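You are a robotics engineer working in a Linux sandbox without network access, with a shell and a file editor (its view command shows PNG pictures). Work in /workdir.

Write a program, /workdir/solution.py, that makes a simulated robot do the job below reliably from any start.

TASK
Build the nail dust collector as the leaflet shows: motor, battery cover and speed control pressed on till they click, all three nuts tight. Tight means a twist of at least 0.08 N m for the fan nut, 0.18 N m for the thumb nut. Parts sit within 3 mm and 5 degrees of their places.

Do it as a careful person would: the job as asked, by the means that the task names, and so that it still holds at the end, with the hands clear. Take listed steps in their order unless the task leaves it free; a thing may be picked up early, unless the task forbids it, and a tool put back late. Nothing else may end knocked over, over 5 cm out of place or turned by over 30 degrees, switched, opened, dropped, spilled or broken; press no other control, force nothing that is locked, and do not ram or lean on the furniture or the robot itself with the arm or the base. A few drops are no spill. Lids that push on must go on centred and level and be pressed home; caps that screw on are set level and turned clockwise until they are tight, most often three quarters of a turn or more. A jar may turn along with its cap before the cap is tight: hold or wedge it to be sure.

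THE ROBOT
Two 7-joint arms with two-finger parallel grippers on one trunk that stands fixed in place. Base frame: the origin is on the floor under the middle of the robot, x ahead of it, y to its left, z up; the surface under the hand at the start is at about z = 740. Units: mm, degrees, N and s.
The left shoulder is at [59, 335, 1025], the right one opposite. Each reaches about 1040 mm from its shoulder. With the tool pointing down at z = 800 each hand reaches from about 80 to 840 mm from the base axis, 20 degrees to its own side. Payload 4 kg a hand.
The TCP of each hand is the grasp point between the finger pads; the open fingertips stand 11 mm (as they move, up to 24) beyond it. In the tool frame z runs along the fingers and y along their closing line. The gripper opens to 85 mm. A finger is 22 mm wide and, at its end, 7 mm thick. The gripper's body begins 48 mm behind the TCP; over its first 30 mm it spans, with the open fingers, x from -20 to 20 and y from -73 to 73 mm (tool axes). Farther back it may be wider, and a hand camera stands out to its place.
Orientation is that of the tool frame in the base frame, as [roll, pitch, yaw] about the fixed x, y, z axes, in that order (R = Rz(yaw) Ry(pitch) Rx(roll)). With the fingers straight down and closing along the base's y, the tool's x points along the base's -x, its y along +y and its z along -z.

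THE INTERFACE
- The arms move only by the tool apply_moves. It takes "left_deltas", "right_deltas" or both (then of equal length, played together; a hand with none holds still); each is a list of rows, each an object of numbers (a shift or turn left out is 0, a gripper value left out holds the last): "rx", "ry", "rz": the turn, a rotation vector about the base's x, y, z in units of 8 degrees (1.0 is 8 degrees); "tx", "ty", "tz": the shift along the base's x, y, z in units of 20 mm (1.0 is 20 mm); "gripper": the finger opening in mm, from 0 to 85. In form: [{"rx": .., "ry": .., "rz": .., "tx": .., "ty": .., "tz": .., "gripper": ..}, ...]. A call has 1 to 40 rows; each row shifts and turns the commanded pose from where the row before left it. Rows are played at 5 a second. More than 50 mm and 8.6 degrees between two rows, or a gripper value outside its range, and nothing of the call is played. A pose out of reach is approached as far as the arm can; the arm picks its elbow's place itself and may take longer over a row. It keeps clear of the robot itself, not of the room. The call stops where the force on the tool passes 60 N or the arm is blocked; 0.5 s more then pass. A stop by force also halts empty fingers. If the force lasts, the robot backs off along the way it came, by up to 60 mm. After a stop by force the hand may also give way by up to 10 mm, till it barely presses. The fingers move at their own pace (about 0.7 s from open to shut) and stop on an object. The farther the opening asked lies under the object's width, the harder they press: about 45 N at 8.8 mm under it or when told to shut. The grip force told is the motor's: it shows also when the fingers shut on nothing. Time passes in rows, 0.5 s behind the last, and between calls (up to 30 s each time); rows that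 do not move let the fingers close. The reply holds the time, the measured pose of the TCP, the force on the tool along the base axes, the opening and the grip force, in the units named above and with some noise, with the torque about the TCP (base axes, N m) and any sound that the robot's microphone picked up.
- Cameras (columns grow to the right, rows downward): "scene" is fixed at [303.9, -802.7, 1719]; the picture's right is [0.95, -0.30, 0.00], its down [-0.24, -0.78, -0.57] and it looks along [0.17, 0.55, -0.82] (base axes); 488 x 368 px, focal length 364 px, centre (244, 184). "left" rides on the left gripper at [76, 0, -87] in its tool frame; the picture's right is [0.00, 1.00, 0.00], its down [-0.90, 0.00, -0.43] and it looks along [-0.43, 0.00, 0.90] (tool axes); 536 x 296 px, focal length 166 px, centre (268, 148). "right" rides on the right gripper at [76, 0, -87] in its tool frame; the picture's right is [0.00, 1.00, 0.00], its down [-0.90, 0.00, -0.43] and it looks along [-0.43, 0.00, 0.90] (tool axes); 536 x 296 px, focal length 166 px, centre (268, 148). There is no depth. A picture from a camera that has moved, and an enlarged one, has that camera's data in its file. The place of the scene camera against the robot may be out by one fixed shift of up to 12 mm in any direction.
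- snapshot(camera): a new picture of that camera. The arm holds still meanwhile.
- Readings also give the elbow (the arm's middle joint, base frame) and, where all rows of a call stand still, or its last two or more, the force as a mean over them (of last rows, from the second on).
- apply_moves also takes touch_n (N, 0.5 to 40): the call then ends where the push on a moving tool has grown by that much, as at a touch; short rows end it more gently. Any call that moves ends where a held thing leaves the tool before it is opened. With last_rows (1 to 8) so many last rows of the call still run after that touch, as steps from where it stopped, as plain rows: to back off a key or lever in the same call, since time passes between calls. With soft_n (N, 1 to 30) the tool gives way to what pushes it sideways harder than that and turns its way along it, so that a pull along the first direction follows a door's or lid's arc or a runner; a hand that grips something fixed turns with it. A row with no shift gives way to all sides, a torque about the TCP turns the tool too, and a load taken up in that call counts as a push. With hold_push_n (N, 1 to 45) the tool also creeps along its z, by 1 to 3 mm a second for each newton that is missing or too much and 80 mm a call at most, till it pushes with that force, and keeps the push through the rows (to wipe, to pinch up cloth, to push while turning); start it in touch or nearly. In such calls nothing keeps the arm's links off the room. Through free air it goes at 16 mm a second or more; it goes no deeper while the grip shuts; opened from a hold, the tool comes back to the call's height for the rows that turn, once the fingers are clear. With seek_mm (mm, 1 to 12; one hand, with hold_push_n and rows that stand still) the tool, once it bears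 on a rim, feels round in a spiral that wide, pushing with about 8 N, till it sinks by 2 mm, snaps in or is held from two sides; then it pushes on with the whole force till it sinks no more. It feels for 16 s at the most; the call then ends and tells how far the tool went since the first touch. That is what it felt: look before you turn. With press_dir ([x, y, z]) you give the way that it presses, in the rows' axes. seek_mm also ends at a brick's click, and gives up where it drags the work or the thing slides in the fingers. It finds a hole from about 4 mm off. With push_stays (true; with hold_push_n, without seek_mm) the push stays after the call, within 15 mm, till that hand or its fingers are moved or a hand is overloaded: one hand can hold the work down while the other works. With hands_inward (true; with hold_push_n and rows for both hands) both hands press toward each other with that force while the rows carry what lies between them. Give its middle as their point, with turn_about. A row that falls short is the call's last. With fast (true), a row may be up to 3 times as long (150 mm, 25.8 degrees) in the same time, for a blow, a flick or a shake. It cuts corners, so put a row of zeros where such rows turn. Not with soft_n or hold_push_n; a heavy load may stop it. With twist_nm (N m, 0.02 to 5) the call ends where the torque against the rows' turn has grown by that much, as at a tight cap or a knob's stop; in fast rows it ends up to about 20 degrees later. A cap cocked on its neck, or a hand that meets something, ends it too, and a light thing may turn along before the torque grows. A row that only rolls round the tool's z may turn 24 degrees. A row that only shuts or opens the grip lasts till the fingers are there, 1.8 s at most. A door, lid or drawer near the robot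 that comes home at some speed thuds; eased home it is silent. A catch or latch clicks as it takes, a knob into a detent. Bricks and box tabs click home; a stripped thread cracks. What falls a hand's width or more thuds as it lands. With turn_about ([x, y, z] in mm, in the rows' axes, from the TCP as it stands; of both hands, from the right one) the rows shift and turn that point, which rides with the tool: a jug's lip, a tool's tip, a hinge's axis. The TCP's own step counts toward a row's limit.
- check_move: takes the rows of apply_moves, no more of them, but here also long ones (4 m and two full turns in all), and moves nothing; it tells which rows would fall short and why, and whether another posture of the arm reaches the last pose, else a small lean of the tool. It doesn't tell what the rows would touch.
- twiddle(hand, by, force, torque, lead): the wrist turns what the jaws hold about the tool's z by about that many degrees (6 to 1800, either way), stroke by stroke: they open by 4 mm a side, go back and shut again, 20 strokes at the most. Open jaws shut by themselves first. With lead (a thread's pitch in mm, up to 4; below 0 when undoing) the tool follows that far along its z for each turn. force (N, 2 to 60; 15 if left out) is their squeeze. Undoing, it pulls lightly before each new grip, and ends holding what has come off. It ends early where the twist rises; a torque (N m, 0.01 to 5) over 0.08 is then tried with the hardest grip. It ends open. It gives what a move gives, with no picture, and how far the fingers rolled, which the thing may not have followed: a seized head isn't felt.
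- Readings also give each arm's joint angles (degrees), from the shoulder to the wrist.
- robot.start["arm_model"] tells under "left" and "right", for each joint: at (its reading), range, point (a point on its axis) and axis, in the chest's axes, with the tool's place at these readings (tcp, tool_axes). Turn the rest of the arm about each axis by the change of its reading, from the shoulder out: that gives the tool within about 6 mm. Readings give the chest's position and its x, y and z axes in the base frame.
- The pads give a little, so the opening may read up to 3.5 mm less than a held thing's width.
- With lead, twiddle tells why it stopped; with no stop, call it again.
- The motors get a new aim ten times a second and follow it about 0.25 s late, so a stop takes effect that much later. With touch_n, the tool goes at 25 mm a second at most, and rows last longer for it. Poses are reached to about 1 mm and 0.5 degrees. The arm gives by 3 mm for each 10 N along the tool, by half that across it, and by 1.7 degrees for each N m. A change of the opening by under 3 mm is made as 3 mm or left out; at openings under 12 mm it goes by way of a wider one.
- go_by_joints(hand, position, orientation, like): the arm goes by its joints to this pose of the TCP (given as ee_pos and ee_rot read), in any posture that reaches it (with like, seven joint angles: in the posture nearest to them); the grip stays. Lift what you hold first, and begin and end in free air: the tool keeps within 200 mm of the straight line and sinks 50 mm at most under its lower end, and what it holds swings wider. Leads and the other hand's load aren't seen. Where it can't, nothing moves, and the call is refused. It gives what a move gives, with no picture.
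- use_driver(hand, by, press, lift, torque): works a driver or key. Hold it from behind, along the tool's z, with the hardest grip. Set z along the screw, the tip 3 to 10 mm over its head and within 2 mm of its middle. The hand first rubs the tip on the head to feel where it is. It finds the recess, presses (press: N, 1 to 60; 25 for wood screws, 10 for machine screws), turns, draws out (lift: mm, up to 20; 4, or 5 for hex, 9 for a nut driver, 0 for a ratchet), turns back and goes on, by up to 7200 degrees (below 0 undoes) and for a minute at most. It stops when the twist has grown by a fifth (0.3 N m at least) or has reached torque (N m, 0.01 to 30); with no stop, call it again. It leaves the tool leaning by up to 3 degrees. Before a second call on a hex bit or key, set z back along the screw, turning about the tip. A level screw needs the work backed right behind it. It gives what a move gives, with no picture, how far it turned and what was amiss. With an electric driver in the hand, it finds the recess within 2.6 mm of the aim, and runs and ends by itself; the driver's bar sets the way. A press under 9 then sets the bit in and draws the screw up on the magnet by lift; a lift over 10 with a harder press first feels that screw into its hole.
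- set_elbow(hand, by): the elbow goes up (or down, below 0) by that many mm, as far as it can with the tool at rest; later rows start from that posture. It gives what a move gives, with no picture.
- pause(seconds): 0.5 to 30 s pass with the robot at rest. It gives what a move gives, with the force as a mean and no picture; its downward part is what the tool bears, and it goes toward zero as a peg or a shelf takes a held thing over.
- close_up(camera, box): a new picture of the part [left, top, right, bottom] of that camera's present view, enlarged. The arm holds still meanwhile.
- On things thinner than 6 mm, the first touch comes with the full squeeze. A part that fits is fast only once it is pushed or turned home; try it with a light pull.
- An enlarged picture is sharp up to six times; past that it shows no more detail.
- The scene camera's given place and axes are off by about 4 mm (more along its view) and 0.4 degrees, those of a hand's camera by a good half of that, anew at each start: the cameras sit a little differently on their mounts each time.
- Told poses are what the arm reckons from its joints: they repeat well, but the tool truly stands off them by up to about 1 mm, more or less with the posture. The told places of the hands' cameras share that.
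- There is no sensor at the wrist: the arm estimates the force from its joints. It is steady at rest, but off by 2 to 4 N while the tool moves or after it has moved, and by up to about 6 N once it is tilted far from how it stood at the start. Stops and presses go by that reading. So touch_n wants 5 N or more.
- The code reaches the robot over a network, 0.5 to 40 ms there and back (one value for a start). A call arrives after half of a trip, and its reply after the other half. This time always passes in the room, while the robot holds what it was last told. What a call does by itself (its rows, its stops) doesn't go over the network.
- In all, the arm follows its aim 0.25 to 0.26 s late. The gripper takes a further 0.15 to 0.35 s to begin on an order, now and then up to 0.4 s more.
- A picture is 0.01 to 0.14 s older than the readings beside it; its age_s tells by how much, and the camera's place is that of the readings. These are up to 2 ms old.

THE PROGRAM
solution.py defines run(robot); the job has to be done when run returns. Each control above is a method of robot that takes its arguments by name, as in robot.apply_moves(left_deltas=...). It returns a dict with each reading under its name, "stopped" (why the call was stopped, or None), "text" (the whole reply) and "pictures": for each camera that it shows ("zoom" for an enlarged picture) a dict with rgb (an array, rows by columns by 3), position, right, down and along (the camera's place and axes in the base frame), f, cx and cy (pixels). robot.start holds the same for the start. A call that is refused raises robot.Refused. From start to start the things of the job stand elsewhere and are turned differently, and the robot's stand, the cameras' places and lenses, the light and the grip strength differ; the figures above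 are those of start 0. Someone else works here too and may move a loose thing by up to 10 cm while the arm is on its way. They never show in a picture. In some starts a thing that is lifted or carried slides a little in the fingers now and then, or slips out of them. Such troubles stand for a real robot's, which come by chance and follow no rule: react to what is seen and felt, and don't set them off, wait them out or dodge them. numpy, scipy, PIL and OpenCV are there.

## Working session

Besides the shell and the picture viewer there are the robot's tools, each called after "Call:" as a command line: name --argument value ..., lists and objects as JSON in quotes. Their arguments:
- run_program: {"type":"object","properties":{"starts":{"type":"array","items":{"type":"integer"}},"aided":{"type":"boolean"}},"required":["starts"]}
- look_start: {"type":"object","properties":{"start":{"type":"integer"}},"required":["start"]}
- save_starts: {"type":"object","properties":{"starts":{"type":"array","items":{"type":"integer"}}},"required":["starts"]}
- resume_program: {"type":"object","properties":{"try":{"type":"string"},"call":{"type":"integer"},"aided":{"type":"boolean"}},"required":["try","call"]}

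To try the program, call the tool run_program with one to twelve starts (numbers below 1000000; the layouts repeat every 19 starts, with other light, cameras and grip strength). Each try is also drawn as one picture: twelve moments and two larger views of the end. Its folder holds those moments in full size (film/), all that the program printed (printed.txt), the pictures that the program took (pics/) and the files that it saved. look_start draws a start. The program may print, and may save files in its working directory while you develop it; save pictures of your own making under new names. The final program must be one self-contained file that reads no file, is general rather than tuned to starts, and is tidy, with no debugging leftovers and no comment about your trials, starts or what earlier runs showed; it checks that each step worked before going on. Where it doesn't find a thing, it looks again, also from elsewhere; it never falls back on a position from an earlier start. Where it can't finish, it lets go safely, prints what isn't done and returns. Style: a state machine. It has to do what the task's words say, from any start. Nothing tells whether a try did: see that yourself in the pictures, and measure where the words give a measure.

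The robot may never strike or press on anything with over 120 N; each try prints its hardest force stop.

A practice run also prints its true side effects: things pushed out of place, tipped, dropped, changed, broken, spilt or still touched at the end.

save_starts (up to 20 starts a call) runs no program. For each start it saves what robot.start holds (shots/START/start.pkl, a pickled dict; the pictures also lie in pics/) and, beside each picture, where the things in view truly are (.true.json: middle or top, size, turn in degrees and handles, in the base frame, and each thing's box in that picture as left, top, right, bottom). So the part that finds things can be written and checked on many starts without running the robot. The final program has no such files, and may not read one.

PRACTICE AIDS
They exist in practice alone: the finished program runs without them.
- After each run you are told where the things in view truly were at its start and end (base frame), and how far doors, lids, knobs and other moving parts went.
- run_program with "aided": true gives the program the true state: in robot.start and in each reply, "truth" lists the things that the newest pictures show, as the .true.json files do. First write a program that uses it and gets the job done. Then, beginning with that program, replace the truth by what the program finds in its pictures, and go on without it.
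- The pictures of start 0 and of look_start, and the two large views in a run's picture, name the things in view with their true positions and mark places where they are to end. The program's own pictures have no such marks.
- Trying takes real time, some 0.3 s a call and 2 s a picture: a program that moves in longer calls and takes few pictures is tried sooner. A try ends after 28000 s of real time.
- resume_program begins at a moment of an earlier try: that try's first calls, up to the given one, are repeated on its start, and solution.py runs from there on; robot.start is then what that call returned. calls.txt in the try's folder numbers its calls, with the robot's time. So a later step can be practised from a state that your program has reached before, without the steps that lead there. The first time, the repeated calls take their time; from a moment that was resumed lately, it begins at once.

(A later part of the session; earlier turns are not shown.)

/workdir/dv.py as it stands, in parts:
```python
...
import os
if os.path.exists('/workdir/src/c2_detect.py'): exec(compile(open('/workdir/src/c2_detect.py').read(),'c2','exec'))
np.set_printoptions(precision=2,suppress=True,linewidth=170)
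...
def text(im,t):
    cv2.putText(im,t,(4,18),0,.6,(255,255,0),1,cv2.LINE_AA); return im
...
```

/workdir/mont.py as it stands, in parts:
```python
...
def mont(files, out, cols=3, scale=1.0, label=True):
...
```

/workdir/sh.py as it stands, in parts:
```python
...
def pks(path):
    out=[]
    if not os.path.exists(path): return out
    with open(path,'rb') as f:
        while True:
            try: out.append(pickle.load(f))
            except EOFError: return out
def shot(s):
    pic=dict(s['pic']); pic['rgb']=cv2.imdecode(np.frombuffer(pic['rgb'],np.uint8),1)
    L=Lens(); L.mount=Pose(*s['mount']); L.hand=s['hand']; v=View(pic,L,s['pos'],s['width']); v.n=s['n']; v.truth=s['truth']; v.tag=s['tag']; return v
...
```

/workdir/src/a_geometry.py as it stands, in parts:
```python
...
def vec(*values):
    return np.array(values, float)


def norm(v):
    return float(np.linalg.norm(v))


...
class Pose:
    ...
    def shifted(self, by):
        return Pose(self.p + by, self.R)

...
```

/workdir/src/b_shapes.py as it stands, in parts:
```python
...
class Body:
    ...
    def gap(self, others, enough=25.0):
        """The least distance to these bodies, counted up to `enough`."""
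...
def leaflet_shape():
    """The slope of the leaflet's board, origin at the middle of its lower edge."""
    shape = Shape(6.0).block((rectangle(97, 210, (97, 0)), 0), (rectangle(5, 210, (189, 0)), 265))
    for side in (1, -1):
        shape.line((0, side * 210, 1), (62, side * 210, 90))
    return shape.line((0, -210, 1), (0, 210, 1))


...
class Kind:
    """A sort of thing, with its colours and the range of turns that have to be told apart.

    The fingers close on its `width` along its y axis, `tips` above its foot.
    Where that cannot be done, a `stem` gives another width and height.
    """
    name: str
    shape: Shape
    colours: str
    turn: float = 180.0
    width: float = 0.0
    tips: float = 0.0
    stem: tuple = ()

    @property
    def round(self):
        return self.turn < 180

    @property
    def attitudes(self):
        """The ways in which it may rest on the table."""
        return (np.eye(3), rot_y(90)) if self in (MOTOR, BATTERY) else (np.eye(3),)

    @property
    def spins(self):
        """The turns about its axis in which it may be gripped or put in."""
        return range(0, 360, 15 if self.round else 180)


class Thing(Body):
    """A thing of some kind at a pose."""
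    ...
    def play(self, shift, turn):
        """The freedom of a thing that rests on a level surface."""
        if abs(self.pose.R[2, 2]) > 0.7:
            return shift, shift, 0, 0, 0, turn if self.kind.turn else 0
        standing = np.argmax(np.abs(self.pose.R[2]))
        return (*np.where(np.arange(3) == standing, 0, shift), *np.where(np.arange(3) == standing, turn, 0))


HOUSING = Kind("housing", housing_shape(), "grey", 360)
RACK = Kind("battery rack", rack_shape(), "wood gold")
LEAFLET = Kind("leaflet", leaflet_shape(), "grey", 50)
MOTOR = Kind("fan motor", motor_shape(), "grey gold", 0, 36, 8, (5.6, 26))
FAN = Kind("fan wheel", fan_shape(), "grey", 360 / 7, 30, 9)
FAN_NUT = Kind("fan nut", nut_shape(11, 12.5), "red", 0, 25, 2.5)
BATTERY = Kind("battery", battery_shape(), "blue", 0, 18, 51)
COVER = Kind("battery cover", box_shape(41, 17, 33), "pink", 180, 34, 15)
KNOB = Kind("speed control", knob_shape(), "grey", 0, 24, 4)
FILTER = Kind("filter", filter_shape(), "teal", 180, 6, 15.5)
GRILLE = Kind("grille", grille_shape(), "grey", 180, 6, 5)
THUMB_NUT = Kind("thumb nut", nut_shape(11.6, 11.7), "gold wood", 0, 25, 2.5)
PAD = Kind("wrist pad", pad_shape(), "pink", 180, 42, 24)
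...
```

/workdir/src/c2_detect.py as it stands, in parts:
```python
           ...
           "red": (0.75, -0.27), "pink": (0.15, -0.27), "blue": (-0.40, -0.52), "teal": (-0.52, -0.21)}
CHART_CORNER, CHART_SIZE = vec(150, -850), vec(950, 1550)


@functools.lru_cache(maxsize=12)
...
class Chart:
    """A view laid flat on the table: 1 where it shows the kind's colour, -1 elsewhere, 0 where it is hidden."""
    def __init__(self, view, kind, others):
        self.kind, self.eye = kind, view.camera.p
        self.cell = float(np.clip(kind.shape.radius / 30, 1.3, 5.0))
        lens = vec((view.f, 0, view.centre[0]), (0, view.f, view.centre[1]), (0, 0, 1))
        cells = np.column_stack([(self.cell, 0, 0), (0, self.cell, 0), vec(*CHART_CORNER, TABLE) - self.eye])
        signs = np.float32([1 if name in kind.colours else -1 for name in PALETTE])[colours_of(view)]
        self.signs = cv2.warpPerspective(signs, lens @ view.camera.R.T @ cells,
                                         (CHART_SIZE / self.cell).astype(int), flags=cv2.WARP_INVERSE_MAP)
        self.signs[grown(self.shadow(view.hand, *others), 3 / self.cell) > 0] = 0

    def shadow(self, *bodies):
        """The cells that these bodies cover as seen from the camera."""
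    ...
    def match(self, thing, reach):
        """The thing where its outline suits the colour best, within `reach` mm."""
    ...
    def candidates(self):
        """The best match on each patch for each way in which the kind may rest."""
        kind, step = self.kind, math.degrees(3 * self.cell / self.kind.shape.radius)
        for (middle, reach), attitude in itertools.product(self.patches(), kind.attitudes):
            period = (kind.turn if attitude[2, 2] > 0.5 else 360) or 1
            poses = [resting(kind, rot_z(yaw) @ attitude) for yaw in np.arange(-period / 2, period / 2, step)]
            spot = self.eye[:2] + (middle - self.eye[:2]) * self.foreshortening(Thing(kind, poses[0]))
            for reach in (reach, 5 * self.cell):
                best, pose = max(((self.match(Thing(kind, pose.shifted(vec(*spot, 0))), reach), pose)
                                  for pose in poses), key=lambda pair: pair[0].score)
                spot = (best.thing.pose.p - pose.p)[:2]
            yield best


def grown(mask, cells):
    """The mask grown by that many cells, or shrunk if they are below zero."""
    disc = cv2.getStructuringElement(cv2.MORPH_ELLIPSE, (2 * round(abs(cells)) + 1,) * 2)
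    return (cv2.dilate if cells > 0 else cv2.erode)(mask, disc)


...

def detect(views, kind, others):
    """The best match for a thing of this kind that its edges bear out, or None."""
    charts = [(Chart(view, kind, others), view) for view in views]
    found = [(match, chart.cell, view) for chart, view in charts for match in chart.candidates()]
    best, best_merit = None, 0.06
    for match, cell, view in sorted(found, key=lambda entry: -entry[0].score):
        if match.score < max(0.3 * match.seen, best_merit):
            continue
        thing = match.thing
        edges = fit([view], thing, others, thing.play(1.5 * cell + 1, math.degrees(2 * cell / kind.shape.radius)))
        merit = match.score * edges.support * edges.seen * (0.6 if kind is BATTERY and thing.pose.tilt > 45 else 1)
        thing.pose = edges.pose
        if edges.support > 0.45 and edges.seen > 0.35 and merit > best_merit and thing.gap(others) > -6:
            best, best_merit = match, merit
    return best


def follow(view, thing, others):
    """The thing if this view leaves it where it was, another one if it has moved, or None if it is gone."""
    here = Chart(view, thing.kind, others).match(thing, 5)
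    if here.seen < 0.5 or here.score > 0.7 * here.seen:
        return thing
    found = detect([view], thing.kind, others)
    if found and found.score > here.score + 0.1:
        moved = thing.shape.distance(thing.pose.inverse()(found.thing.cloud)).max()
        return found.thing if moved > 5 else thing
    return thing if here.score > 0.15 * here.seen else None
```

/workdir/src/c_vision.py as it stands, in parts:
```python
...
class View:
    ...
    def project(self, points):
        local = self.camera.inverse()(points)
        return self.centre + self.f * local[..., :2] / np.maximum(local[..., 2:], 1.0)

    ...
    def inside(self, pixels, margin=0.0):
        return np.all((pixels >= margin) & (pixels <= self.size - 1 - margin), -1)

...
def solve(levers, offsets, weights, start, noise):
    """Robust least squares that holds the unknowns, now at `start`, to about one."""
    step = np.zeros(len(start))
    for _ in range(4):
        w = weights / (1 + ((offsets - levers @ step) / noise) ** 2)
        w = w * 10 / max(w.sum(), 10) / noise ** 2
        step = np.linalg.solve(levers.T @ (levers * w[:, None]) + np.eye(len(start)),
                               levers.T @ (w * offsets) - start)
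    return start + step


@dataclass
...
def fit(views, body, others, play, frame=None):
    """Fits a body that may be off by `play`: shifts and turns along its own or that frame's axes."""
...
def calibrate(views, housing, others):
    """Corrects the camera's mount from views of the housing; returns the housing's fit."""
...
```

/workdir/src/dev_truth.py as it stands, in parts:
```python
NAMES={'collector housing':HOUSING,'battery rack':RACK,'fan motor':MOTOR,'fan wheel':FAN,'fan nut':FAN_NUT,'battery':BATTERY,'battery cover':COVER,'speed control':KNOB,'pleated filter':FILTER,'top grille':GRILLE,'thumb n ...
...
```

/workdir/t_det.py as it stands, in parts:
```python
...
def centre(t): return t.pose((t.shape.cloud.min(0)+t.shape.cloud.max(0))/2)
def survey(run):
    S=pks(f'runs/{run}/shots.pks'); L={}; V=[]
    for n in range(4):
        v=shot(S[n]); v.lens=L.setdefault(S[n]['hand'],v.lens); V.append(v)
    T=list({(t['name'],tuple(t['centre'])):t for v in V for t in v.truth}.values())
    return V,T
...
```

View /workdir/v/a.png

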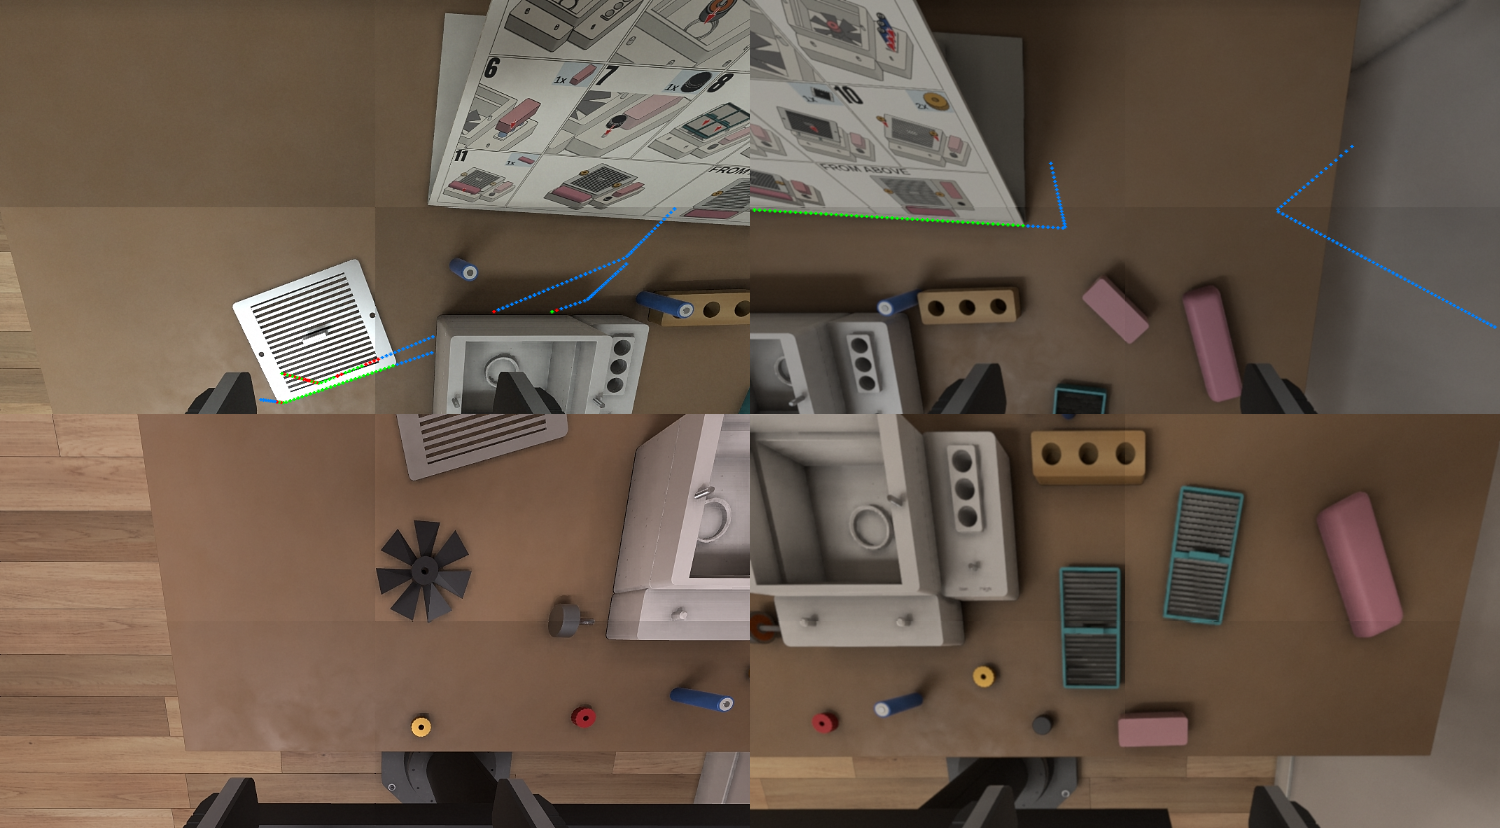

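```bash
cd /workdir && python3 - <<'E'
p='src/c2_detect.py'; s=open(p).read()
old=s[s.index("            for reach in (reach, 5 * self.cell):"):s.index("            yield best")]
new='''            for _ in range(4):
                best, pose = max(((self.match(Thing(kind, pose.shifted(vec(*spot, 0))), reach), pose)
                                  for pose in poses), key=lambda pair: pair[0].score)
                spot, before = (best.thing.pose.p - pose.p)[:2], spot
                reach = norm(spot - before)
                if reach < 4 * self.cell or best.score < 0.25 * best.seen:
                    break
'''
s=s.replace(old,new); open(p,'w').write(s)
E
cat > t_det3.py <<'E'
from t_det import *
def setup(run,upto):
    V,T=survey(run); S=pks(f'runs/{run}/shots.pks'); known=[]
    for kind in [HOUSING,LEAFLET,GRILLE,FILTER,FILTER,PAD,RACK,FAN,COVER,BATTERY,BATTERY,BATTERY,MOTOR,FAN_NUT,THUMB_NUT,THUMB_NUT,KNOB]:
        if kind is GRILLE:
            for v in V:
                own=[shot(s) for s in S[4:10] if s['hand']==v.lens.hand]
                if v.n in (0,2):
                    for o in own: o.lens=v.lens
                    known[0].pose=calibrate(own,known[0],known[1:]).pose
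        if kind is upto: break
        m=detect(V,kind,known)
        if m: known.append(m.thing)
    return V,T,known
def show(run,kind):
    V,T,known=setup(run,kind); ims=[]
    print(run,[(t['centre'],t['tilt']) for t in T if NAMES.get(t['name']) is kind])
    for v in V:
        ch=Chart(v,kind,known)
        for m in ch.candidates():
            if m.score<.2: continue
            f=fit([v],m.thing,known,m.thing.play(1.5*ch.cell+1,math.degrees(2*ch.cell/kind.shape.radius))); th=Thing(kind,f.pose)
            print('  v%d %.2f/%.2f sup %.2f/%.2f gap %.1f'%(v.n,m.score,m.seen,f.support,f.seen,th.gap(known)),centre(th),'%.0f'%th.pose.tilt)
        for t in T:
            if NAMES.get(t['name']) is kind:
                p=v.project(vec(*t['centre']))
                if v.inside(p,-10): ims.append(text(cv2.resize(cv2.getRectSubPix(v.rgb,(130,130),tuple(p.tolist())),None,fx=2,fy=2),'v%d'%v.n))
    return ims
if __name__=='__main__':
    ims=[]
    for a in sys.argv[1:]:
        run,k=a.split(':'); ims+=show(run,globals()[k])
    mont(ims,'v/a.png',6,1)
E
python3 t_det3.py 022_start9:BATTERY 022_start13:MOTOR
```

```text
022_start9 [([660.0, -295.0, 772.0], 0), ([348.0, -132.0, 772.0], 0), ([655.0, -338.0, 772.0], 0)]
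  v0 0.67/1.00 sup 0.83/0.93 gap 25.0 [ 346.19 -132.71  772.  ] 0
  v0 0.71/1.00 sup 0.71/0.76 gap 25.0 [ 341.43 -156.89  749.  ] 90
  v2 0.38/0.86 sup 0.42/0.92 gap 18.4 [ 653.14 -337.95  772.  ] 0
  v2 0.27/1.00 sup 0.23/0.86 gap 16.7 [ 655.57 -315.98  749.  ] 90
  v2 0.27/0.67 sup 0.35/0.92 gap 17.7 [ 652.53 -337.74  772.  ] 0
  v2 0.27/0.57 sup 0.31/0.65 gap -9.4 [ 634.44 -324.5   749.  ] 90
  v2 0.47/1.00 sup 0.50/0.92 gap 23.5 [ 657.85 -295.16  772.  ] 0
  v2 0.26/1.00 sup 0.21/0.90 gap 9.7 [ 664.88 -299.02  749.  ] 90
  v3 0.48/1.00 sup 0.70/0.92 gap 25.0 [ 345.31 -130.95  772.  ] 0
  v3 0.44/1.00 sup 0.49/0.92 gap 25.0 [ 339.08 -108.75  749.  ] 90
022_start13 [([582.0, 177.0, 758.0], 90)]
  v0 0.23/0.80 sup 0.16/0.71 gap 25.0 [185.07 -29.79 761.5 ] 0
  v0 0.30/1.00 sup 0.15/0.62 gap 25.0 [ 249.07 -161.79  758.  ] 90
  v0 0.27/1.00 sup 0.17/0.61 gap 25.0 [345.9  -24.98 758.  ] 90
  v0 0.37/0.81 sup 0.25/0.73 gap 25.0 [261.79  91.87 761.5 ] 0
  v0 0.45/0.82 sup 0.22/0.76 gap 25.0 [264.76 103.94 758.  ] 90
  v0 0.30/1.00 sup 0.20/0.88 gap 15.4 [578.79 189.83 761.5 ] 0
  v0 0.40/1.00 sup 0.45/0.64 gap 22.6 [582.4 179.1 758. ] 90
  v1 0.24/1.00 sup 0.16/0.88 gap 10.8 [643.92 -84.06 761.5 ] 0
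  v1 0.33/1.00 sup 0.22/0.61 gap 18.5 [664.68 -77.3  758.  ] 90
  v1 0.30/1.00 sup 0.33/0.89 gap 17.6 [578.18 186.74 761.5 ] 0
  v1 0.53/1.00 sup 0.38/0.82 gap 19.1 [579.12 179.84 758.  ] 90
  v2 0.20/1.00 sup 0.31/0.87 gap 20.7 [653.85 -87.8  761.5 ] 0
  v2 0.35/1.00 sup 0.24/0.62 gap 16.8 [660.79 -73.81 758.  ] 90
  v3 0.31/1.00 sup 0.20/0.88 gap 25.0 [ 250.99 -323.    761.5 ] 0
  v3 0.36/1.00 sup 0.37/0.64 gap 25.0 [ 254.8  -317.22  758.  ] 90
  v3 0.22/1.00 sup 0.23/0.89 gap 25.0 [ 296.25 -322.98  761.5 ] 0
  v3 0.31/1.00 sup 0.31/0.62 gap 25.0 [ 289.62 -342.6   758.  ] 90
  v3 0.30/1.00 sup 0.20/0.87 gap 25.0 [ 273.21 -188.49  761.5 ] 0
  v3 0.45/1.00 sup 0.30/0.77 gap 25.0 [ 267.46 -176.53  758.  ] 90
  v3 0.21/0.88 sup 0.18/0.58 gap 25.0 [175.04 -92.62 761.5 ] 0
  v3 0.45/1.00 sup 0.31/0.77 gap 25.0 [ 267.84 -177.04  758.  ] 90
  v3 0.24/0.74 sup 0.16/0.60 gap 20.5 [335.37 -44.05 761.5 ] 0
  v3 0.34/0.64 sup 0.38/0.46 gap 16.3 [316.69 -52.7  758.  ] 90
```

View /workdir/v/a.png

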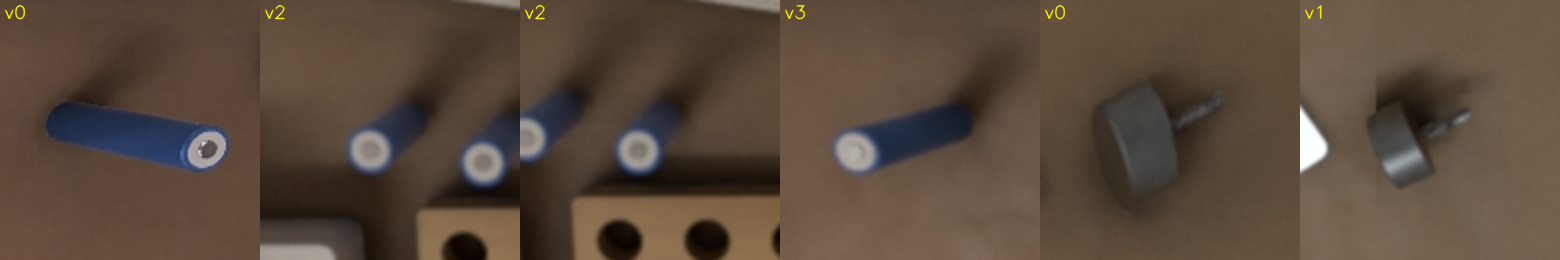

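```bash
cd /workdir && python3 - <<'E'
p='src/c2_detect.py'; s=open(p).read()
old=s[s.index("def detect("):s.index("def follow(")]
new='''def detect(views, kind, others, least_support):
    """The best match for a thing of this kind that its edges and the other views bear out, or None."""
    charts, best, best_merit = [Chart(view, kind, others) for view in views], None, 0.03
    for view, chart in zip(views, charts):
        for match in chart.candidates():
            if match.score < 0.3 * match.seen:
                continue
            thing, cell = match.thing, chart.cell
            edges = fit([view], thing, others, thing.play(1.5 * cell + 1, math.degrees(2 * cell / kind.shape.radius)))
            thing.pose = edges.pose
            if edges.support < least_support or edges.seen < 0.35 or thing.gap(others) < -6:
                continue
            evidence = sum(m.score - 0.2 * m.seen for m in (other.match(thing, 7) for other in charts))
            merit = evidence * edges.support * edges.seen * (0.6 if kind is BATTERY and thing.pose.tilt > 45 else 1)
            if merit > best_merit:
                best, best_merit = match, merit
    return best


'''
s=s.replace(old,new).replace("detect([view], thing.kind, others)","detect([view], thing.kind, others, SURE)")
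s=s.replace("CHART_CORNER, CHART_SIZE = vec(150, -850), vec(950, 1550)\n","CHART_CORNER, CHART_SIZE = vec(150, -850), vec(950, 1550)\nSURE, LIKELY = 0.55, 0.3\n")
open(p,'w').write(s)
E
cat > t_det2.py <<'E'
from t_det import *
def err_of(th,T,h=None):
    if th.kind is LEAFLET: return 0
    e=min([norm((vec(*t['centre'])-centre(th))[:2])+100*(abs(t['tilt']-th.pose.tilt)>30) for t in T if NAMES.get(t['name']) is th.kind],default=999); return e
if __name__=='__main__':
  for run in sys.argv[1:]:
    V,T=survey(run); S=pks(f'runs/{run}/shots.pks'); known=[]; t0=time.time(); line=''
    for group in ([HOUSING,LEAFLET],[GRILLE,FILTER,FILTER,PAD,RACK,BATTERY,BATTERY,BATTERY,FAN,COVER,MOTOR,THUMB_NUT,THUMB_NUT,FAN_NUT,KNOB]):
        for least in (SURE,LIKELY):
            for kind in list(group):
                m=detect(V,kind,known,least)
                if m is None: continue
                group.remove(kind); known.append(m.thing); e=err_of(m.thing,T)
                if e>4 and kind is not HOUSING or e>10 or kind is LEAFLET or least==LIKELY: line+=' %s%s:%.1f(%.2f)'%(kind.name,'?'*(least==LIKELY),e,m.score)+(str((m.thing.pose.p-known[0].pose.p)[:2].round())+'%.0f'%m.thing.pose.yaw if kind is LEAFLET else '')
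        if group: line+=' MISSING %s'%[k.name for k in group]
        if len(known)<3:
            for v in V:
                own=[shot(s) for s in S[4:10] if s['hand']==v.lens.hand]
                if v.n in (0,2):
                    for o in own: o.lens=v.lens
                    f=calibrate(own,known[0],known[1:]); known[0].pose=f.pose
    print(run,line,'%.0fs'%(time.time()-t0),flush=True)
E
(python3 t_det2.py 022_start{0,3,4,5} > v/o1.txt &  python3 t_det2.py 022_start{9,13,14,17} > v/o2.txt; wait); cat v/o1.txt v/o2.txt
```

```text
022_start0  leaflet:0.0(0.24)[ 194. -100.]4 24s
022_start3  leaflet:0.0(0.18)[ 198. -104.]-3 battery?:13.8(0.15) 27s
022_start4  leaflet:0.0(0.22)[191.  41.]-3 26s
022_start5  leaflet:0.0(0.24)[204. -23.]-1 22s
022_start9  leaflet:0.0(0.28)[ 180. -117.]-8 battery?:2.1(0.47) battery?:1.9(0.42) 28s
022_start13  leaflet:0.0(0.20)[197. -21.]-4 fan motor?:4.0(0.53) 31s
022_start14  leaflet:0.0(0.25)[210. -45.]-2 fan motor?:1.7(0.50) 26s
022_start17  leaflet:0.0(0.31)[214.  11.]1 23s
```

```bash
cd /workdir && python3 - <<'E'
p='src/b_shapes.py'; s=open(p).read()
s=s.replace("    colours: str\n","    colours: set\n")
for a,b in (('"grey gold"','{"grey", "gold"}'),('"gold wood"','{"gold", "wood"}'),('"wood gold"','{"wood", "gold"}'),('leaflet_shape(), "grey"','leaflet_shape(), {"grey", "pink", "teal", "blue", "red", "gold"}')): s=s.replace(a,b)
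for c in 'grey red blue pink teal'.split(): s=s.replace('), "%s"'%c,'), {"%s"}'%c)
open(p,'w').write(s)
p='src/c2_detect.py'; s=open(p).read()
s=s.replace('''        self.signs[grown(self.shadow(view.hand, *others), 3 / self.cell) > 0] = 0
''','''        alike = [other for other in others if kind.colours & (other.kind.colours | {"grey"})]
        self.signs[grown(self.shadow(view.hand, *alike), 3 / self.cell) > 0] = 0
        self.signs[(self.shadow(*others) > 0) & (self.signs < 0)] = 0
''')
open(p,'w').write(s)
E
grep -n "= Kind" src/b_shapes.py; (python3 t_det2.py 022_start{0,3,4,5} > v/o1.txt &  python3 t_det2.py 022_start{9,13,14,17} > v/o2.txt; wait); cat v/o1.txt v/o2.txt
```

```text
308:HOUSING = Kind("housing", housing_shape(), {"grey"}, 360)
309:RACK = Kind("battery rack", rack_shape(), {"wood", "gold"})
310:LEAFLET = Kind("leaflet", leaflet_shape(), {"grey", "pink", "teal", "blue", "red", "gold"}, 50)
311:MOTOR = Kind("fan motor", motor_shape(), {"grey", "gold"}, 0, 36, 8, (5.6, 26))
312:FAN = Kind("fan wheel", fan_shape(), {"grey"}, 360 / 7, 30, 9)
313:FAN_NUT = Kind("fan nut", nut_shape(11, 12.5), {"red"}, 0, 25, 2.5)
314:BATTERY = Kind("battery", battery_shape(), {"blue"}, 0, 18, 51)
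315:COVER = Kind("battery cover", box_shape(41, 17, 33), {"pink"}, 180, 34, 15)
316:KNOB = Kind("speed control", knob_shape(), {"grey"}, 0, 24, 4)
317:FILTER = Kind("filter", filter_shape(), {"teal"}, 180, 6, 15.5)
318:GRILLE = Kind("grille", grille_shape(), {"grey"}, 180, 6, 5)
319:THUMB_NUT = Kind("thumb nut", nut_shape(11.6, 11.7), {"gold", "wood"}, 0, 25, 2.5)
320:PAD = Kind("wrist pad", pad_shape(), {"pink"}, 180, 42, 24)
022_start0  leaflet:0.0(0.26)[ 194. -100.]4 22s
022_start3  leaflet:0.0(0.21)[ 195. -107.]-3 25s
022_start4  leaflet:0.0(0.23)[191.  41.]-3 27s
022_start5  leaflet:0.0(0.24)[204. -23.]-1 26s
022_start9  leaflet:0.0(0.29)[ 180. -117.]-8 battery?:2.1(0.47) battery?:1.9(0.45) 24s
022_start13  leaflet:0.0(0.24)[197. -21.]-4 fan motor?:4.0(0.53) 30s
022_start14  leaflet:0.0(0.27)[210. -45.]-2 fan motor?:1.7(0.50) 29s
022_start17  leaflet:0.0(0.33)[214.  11.]1 25s
```

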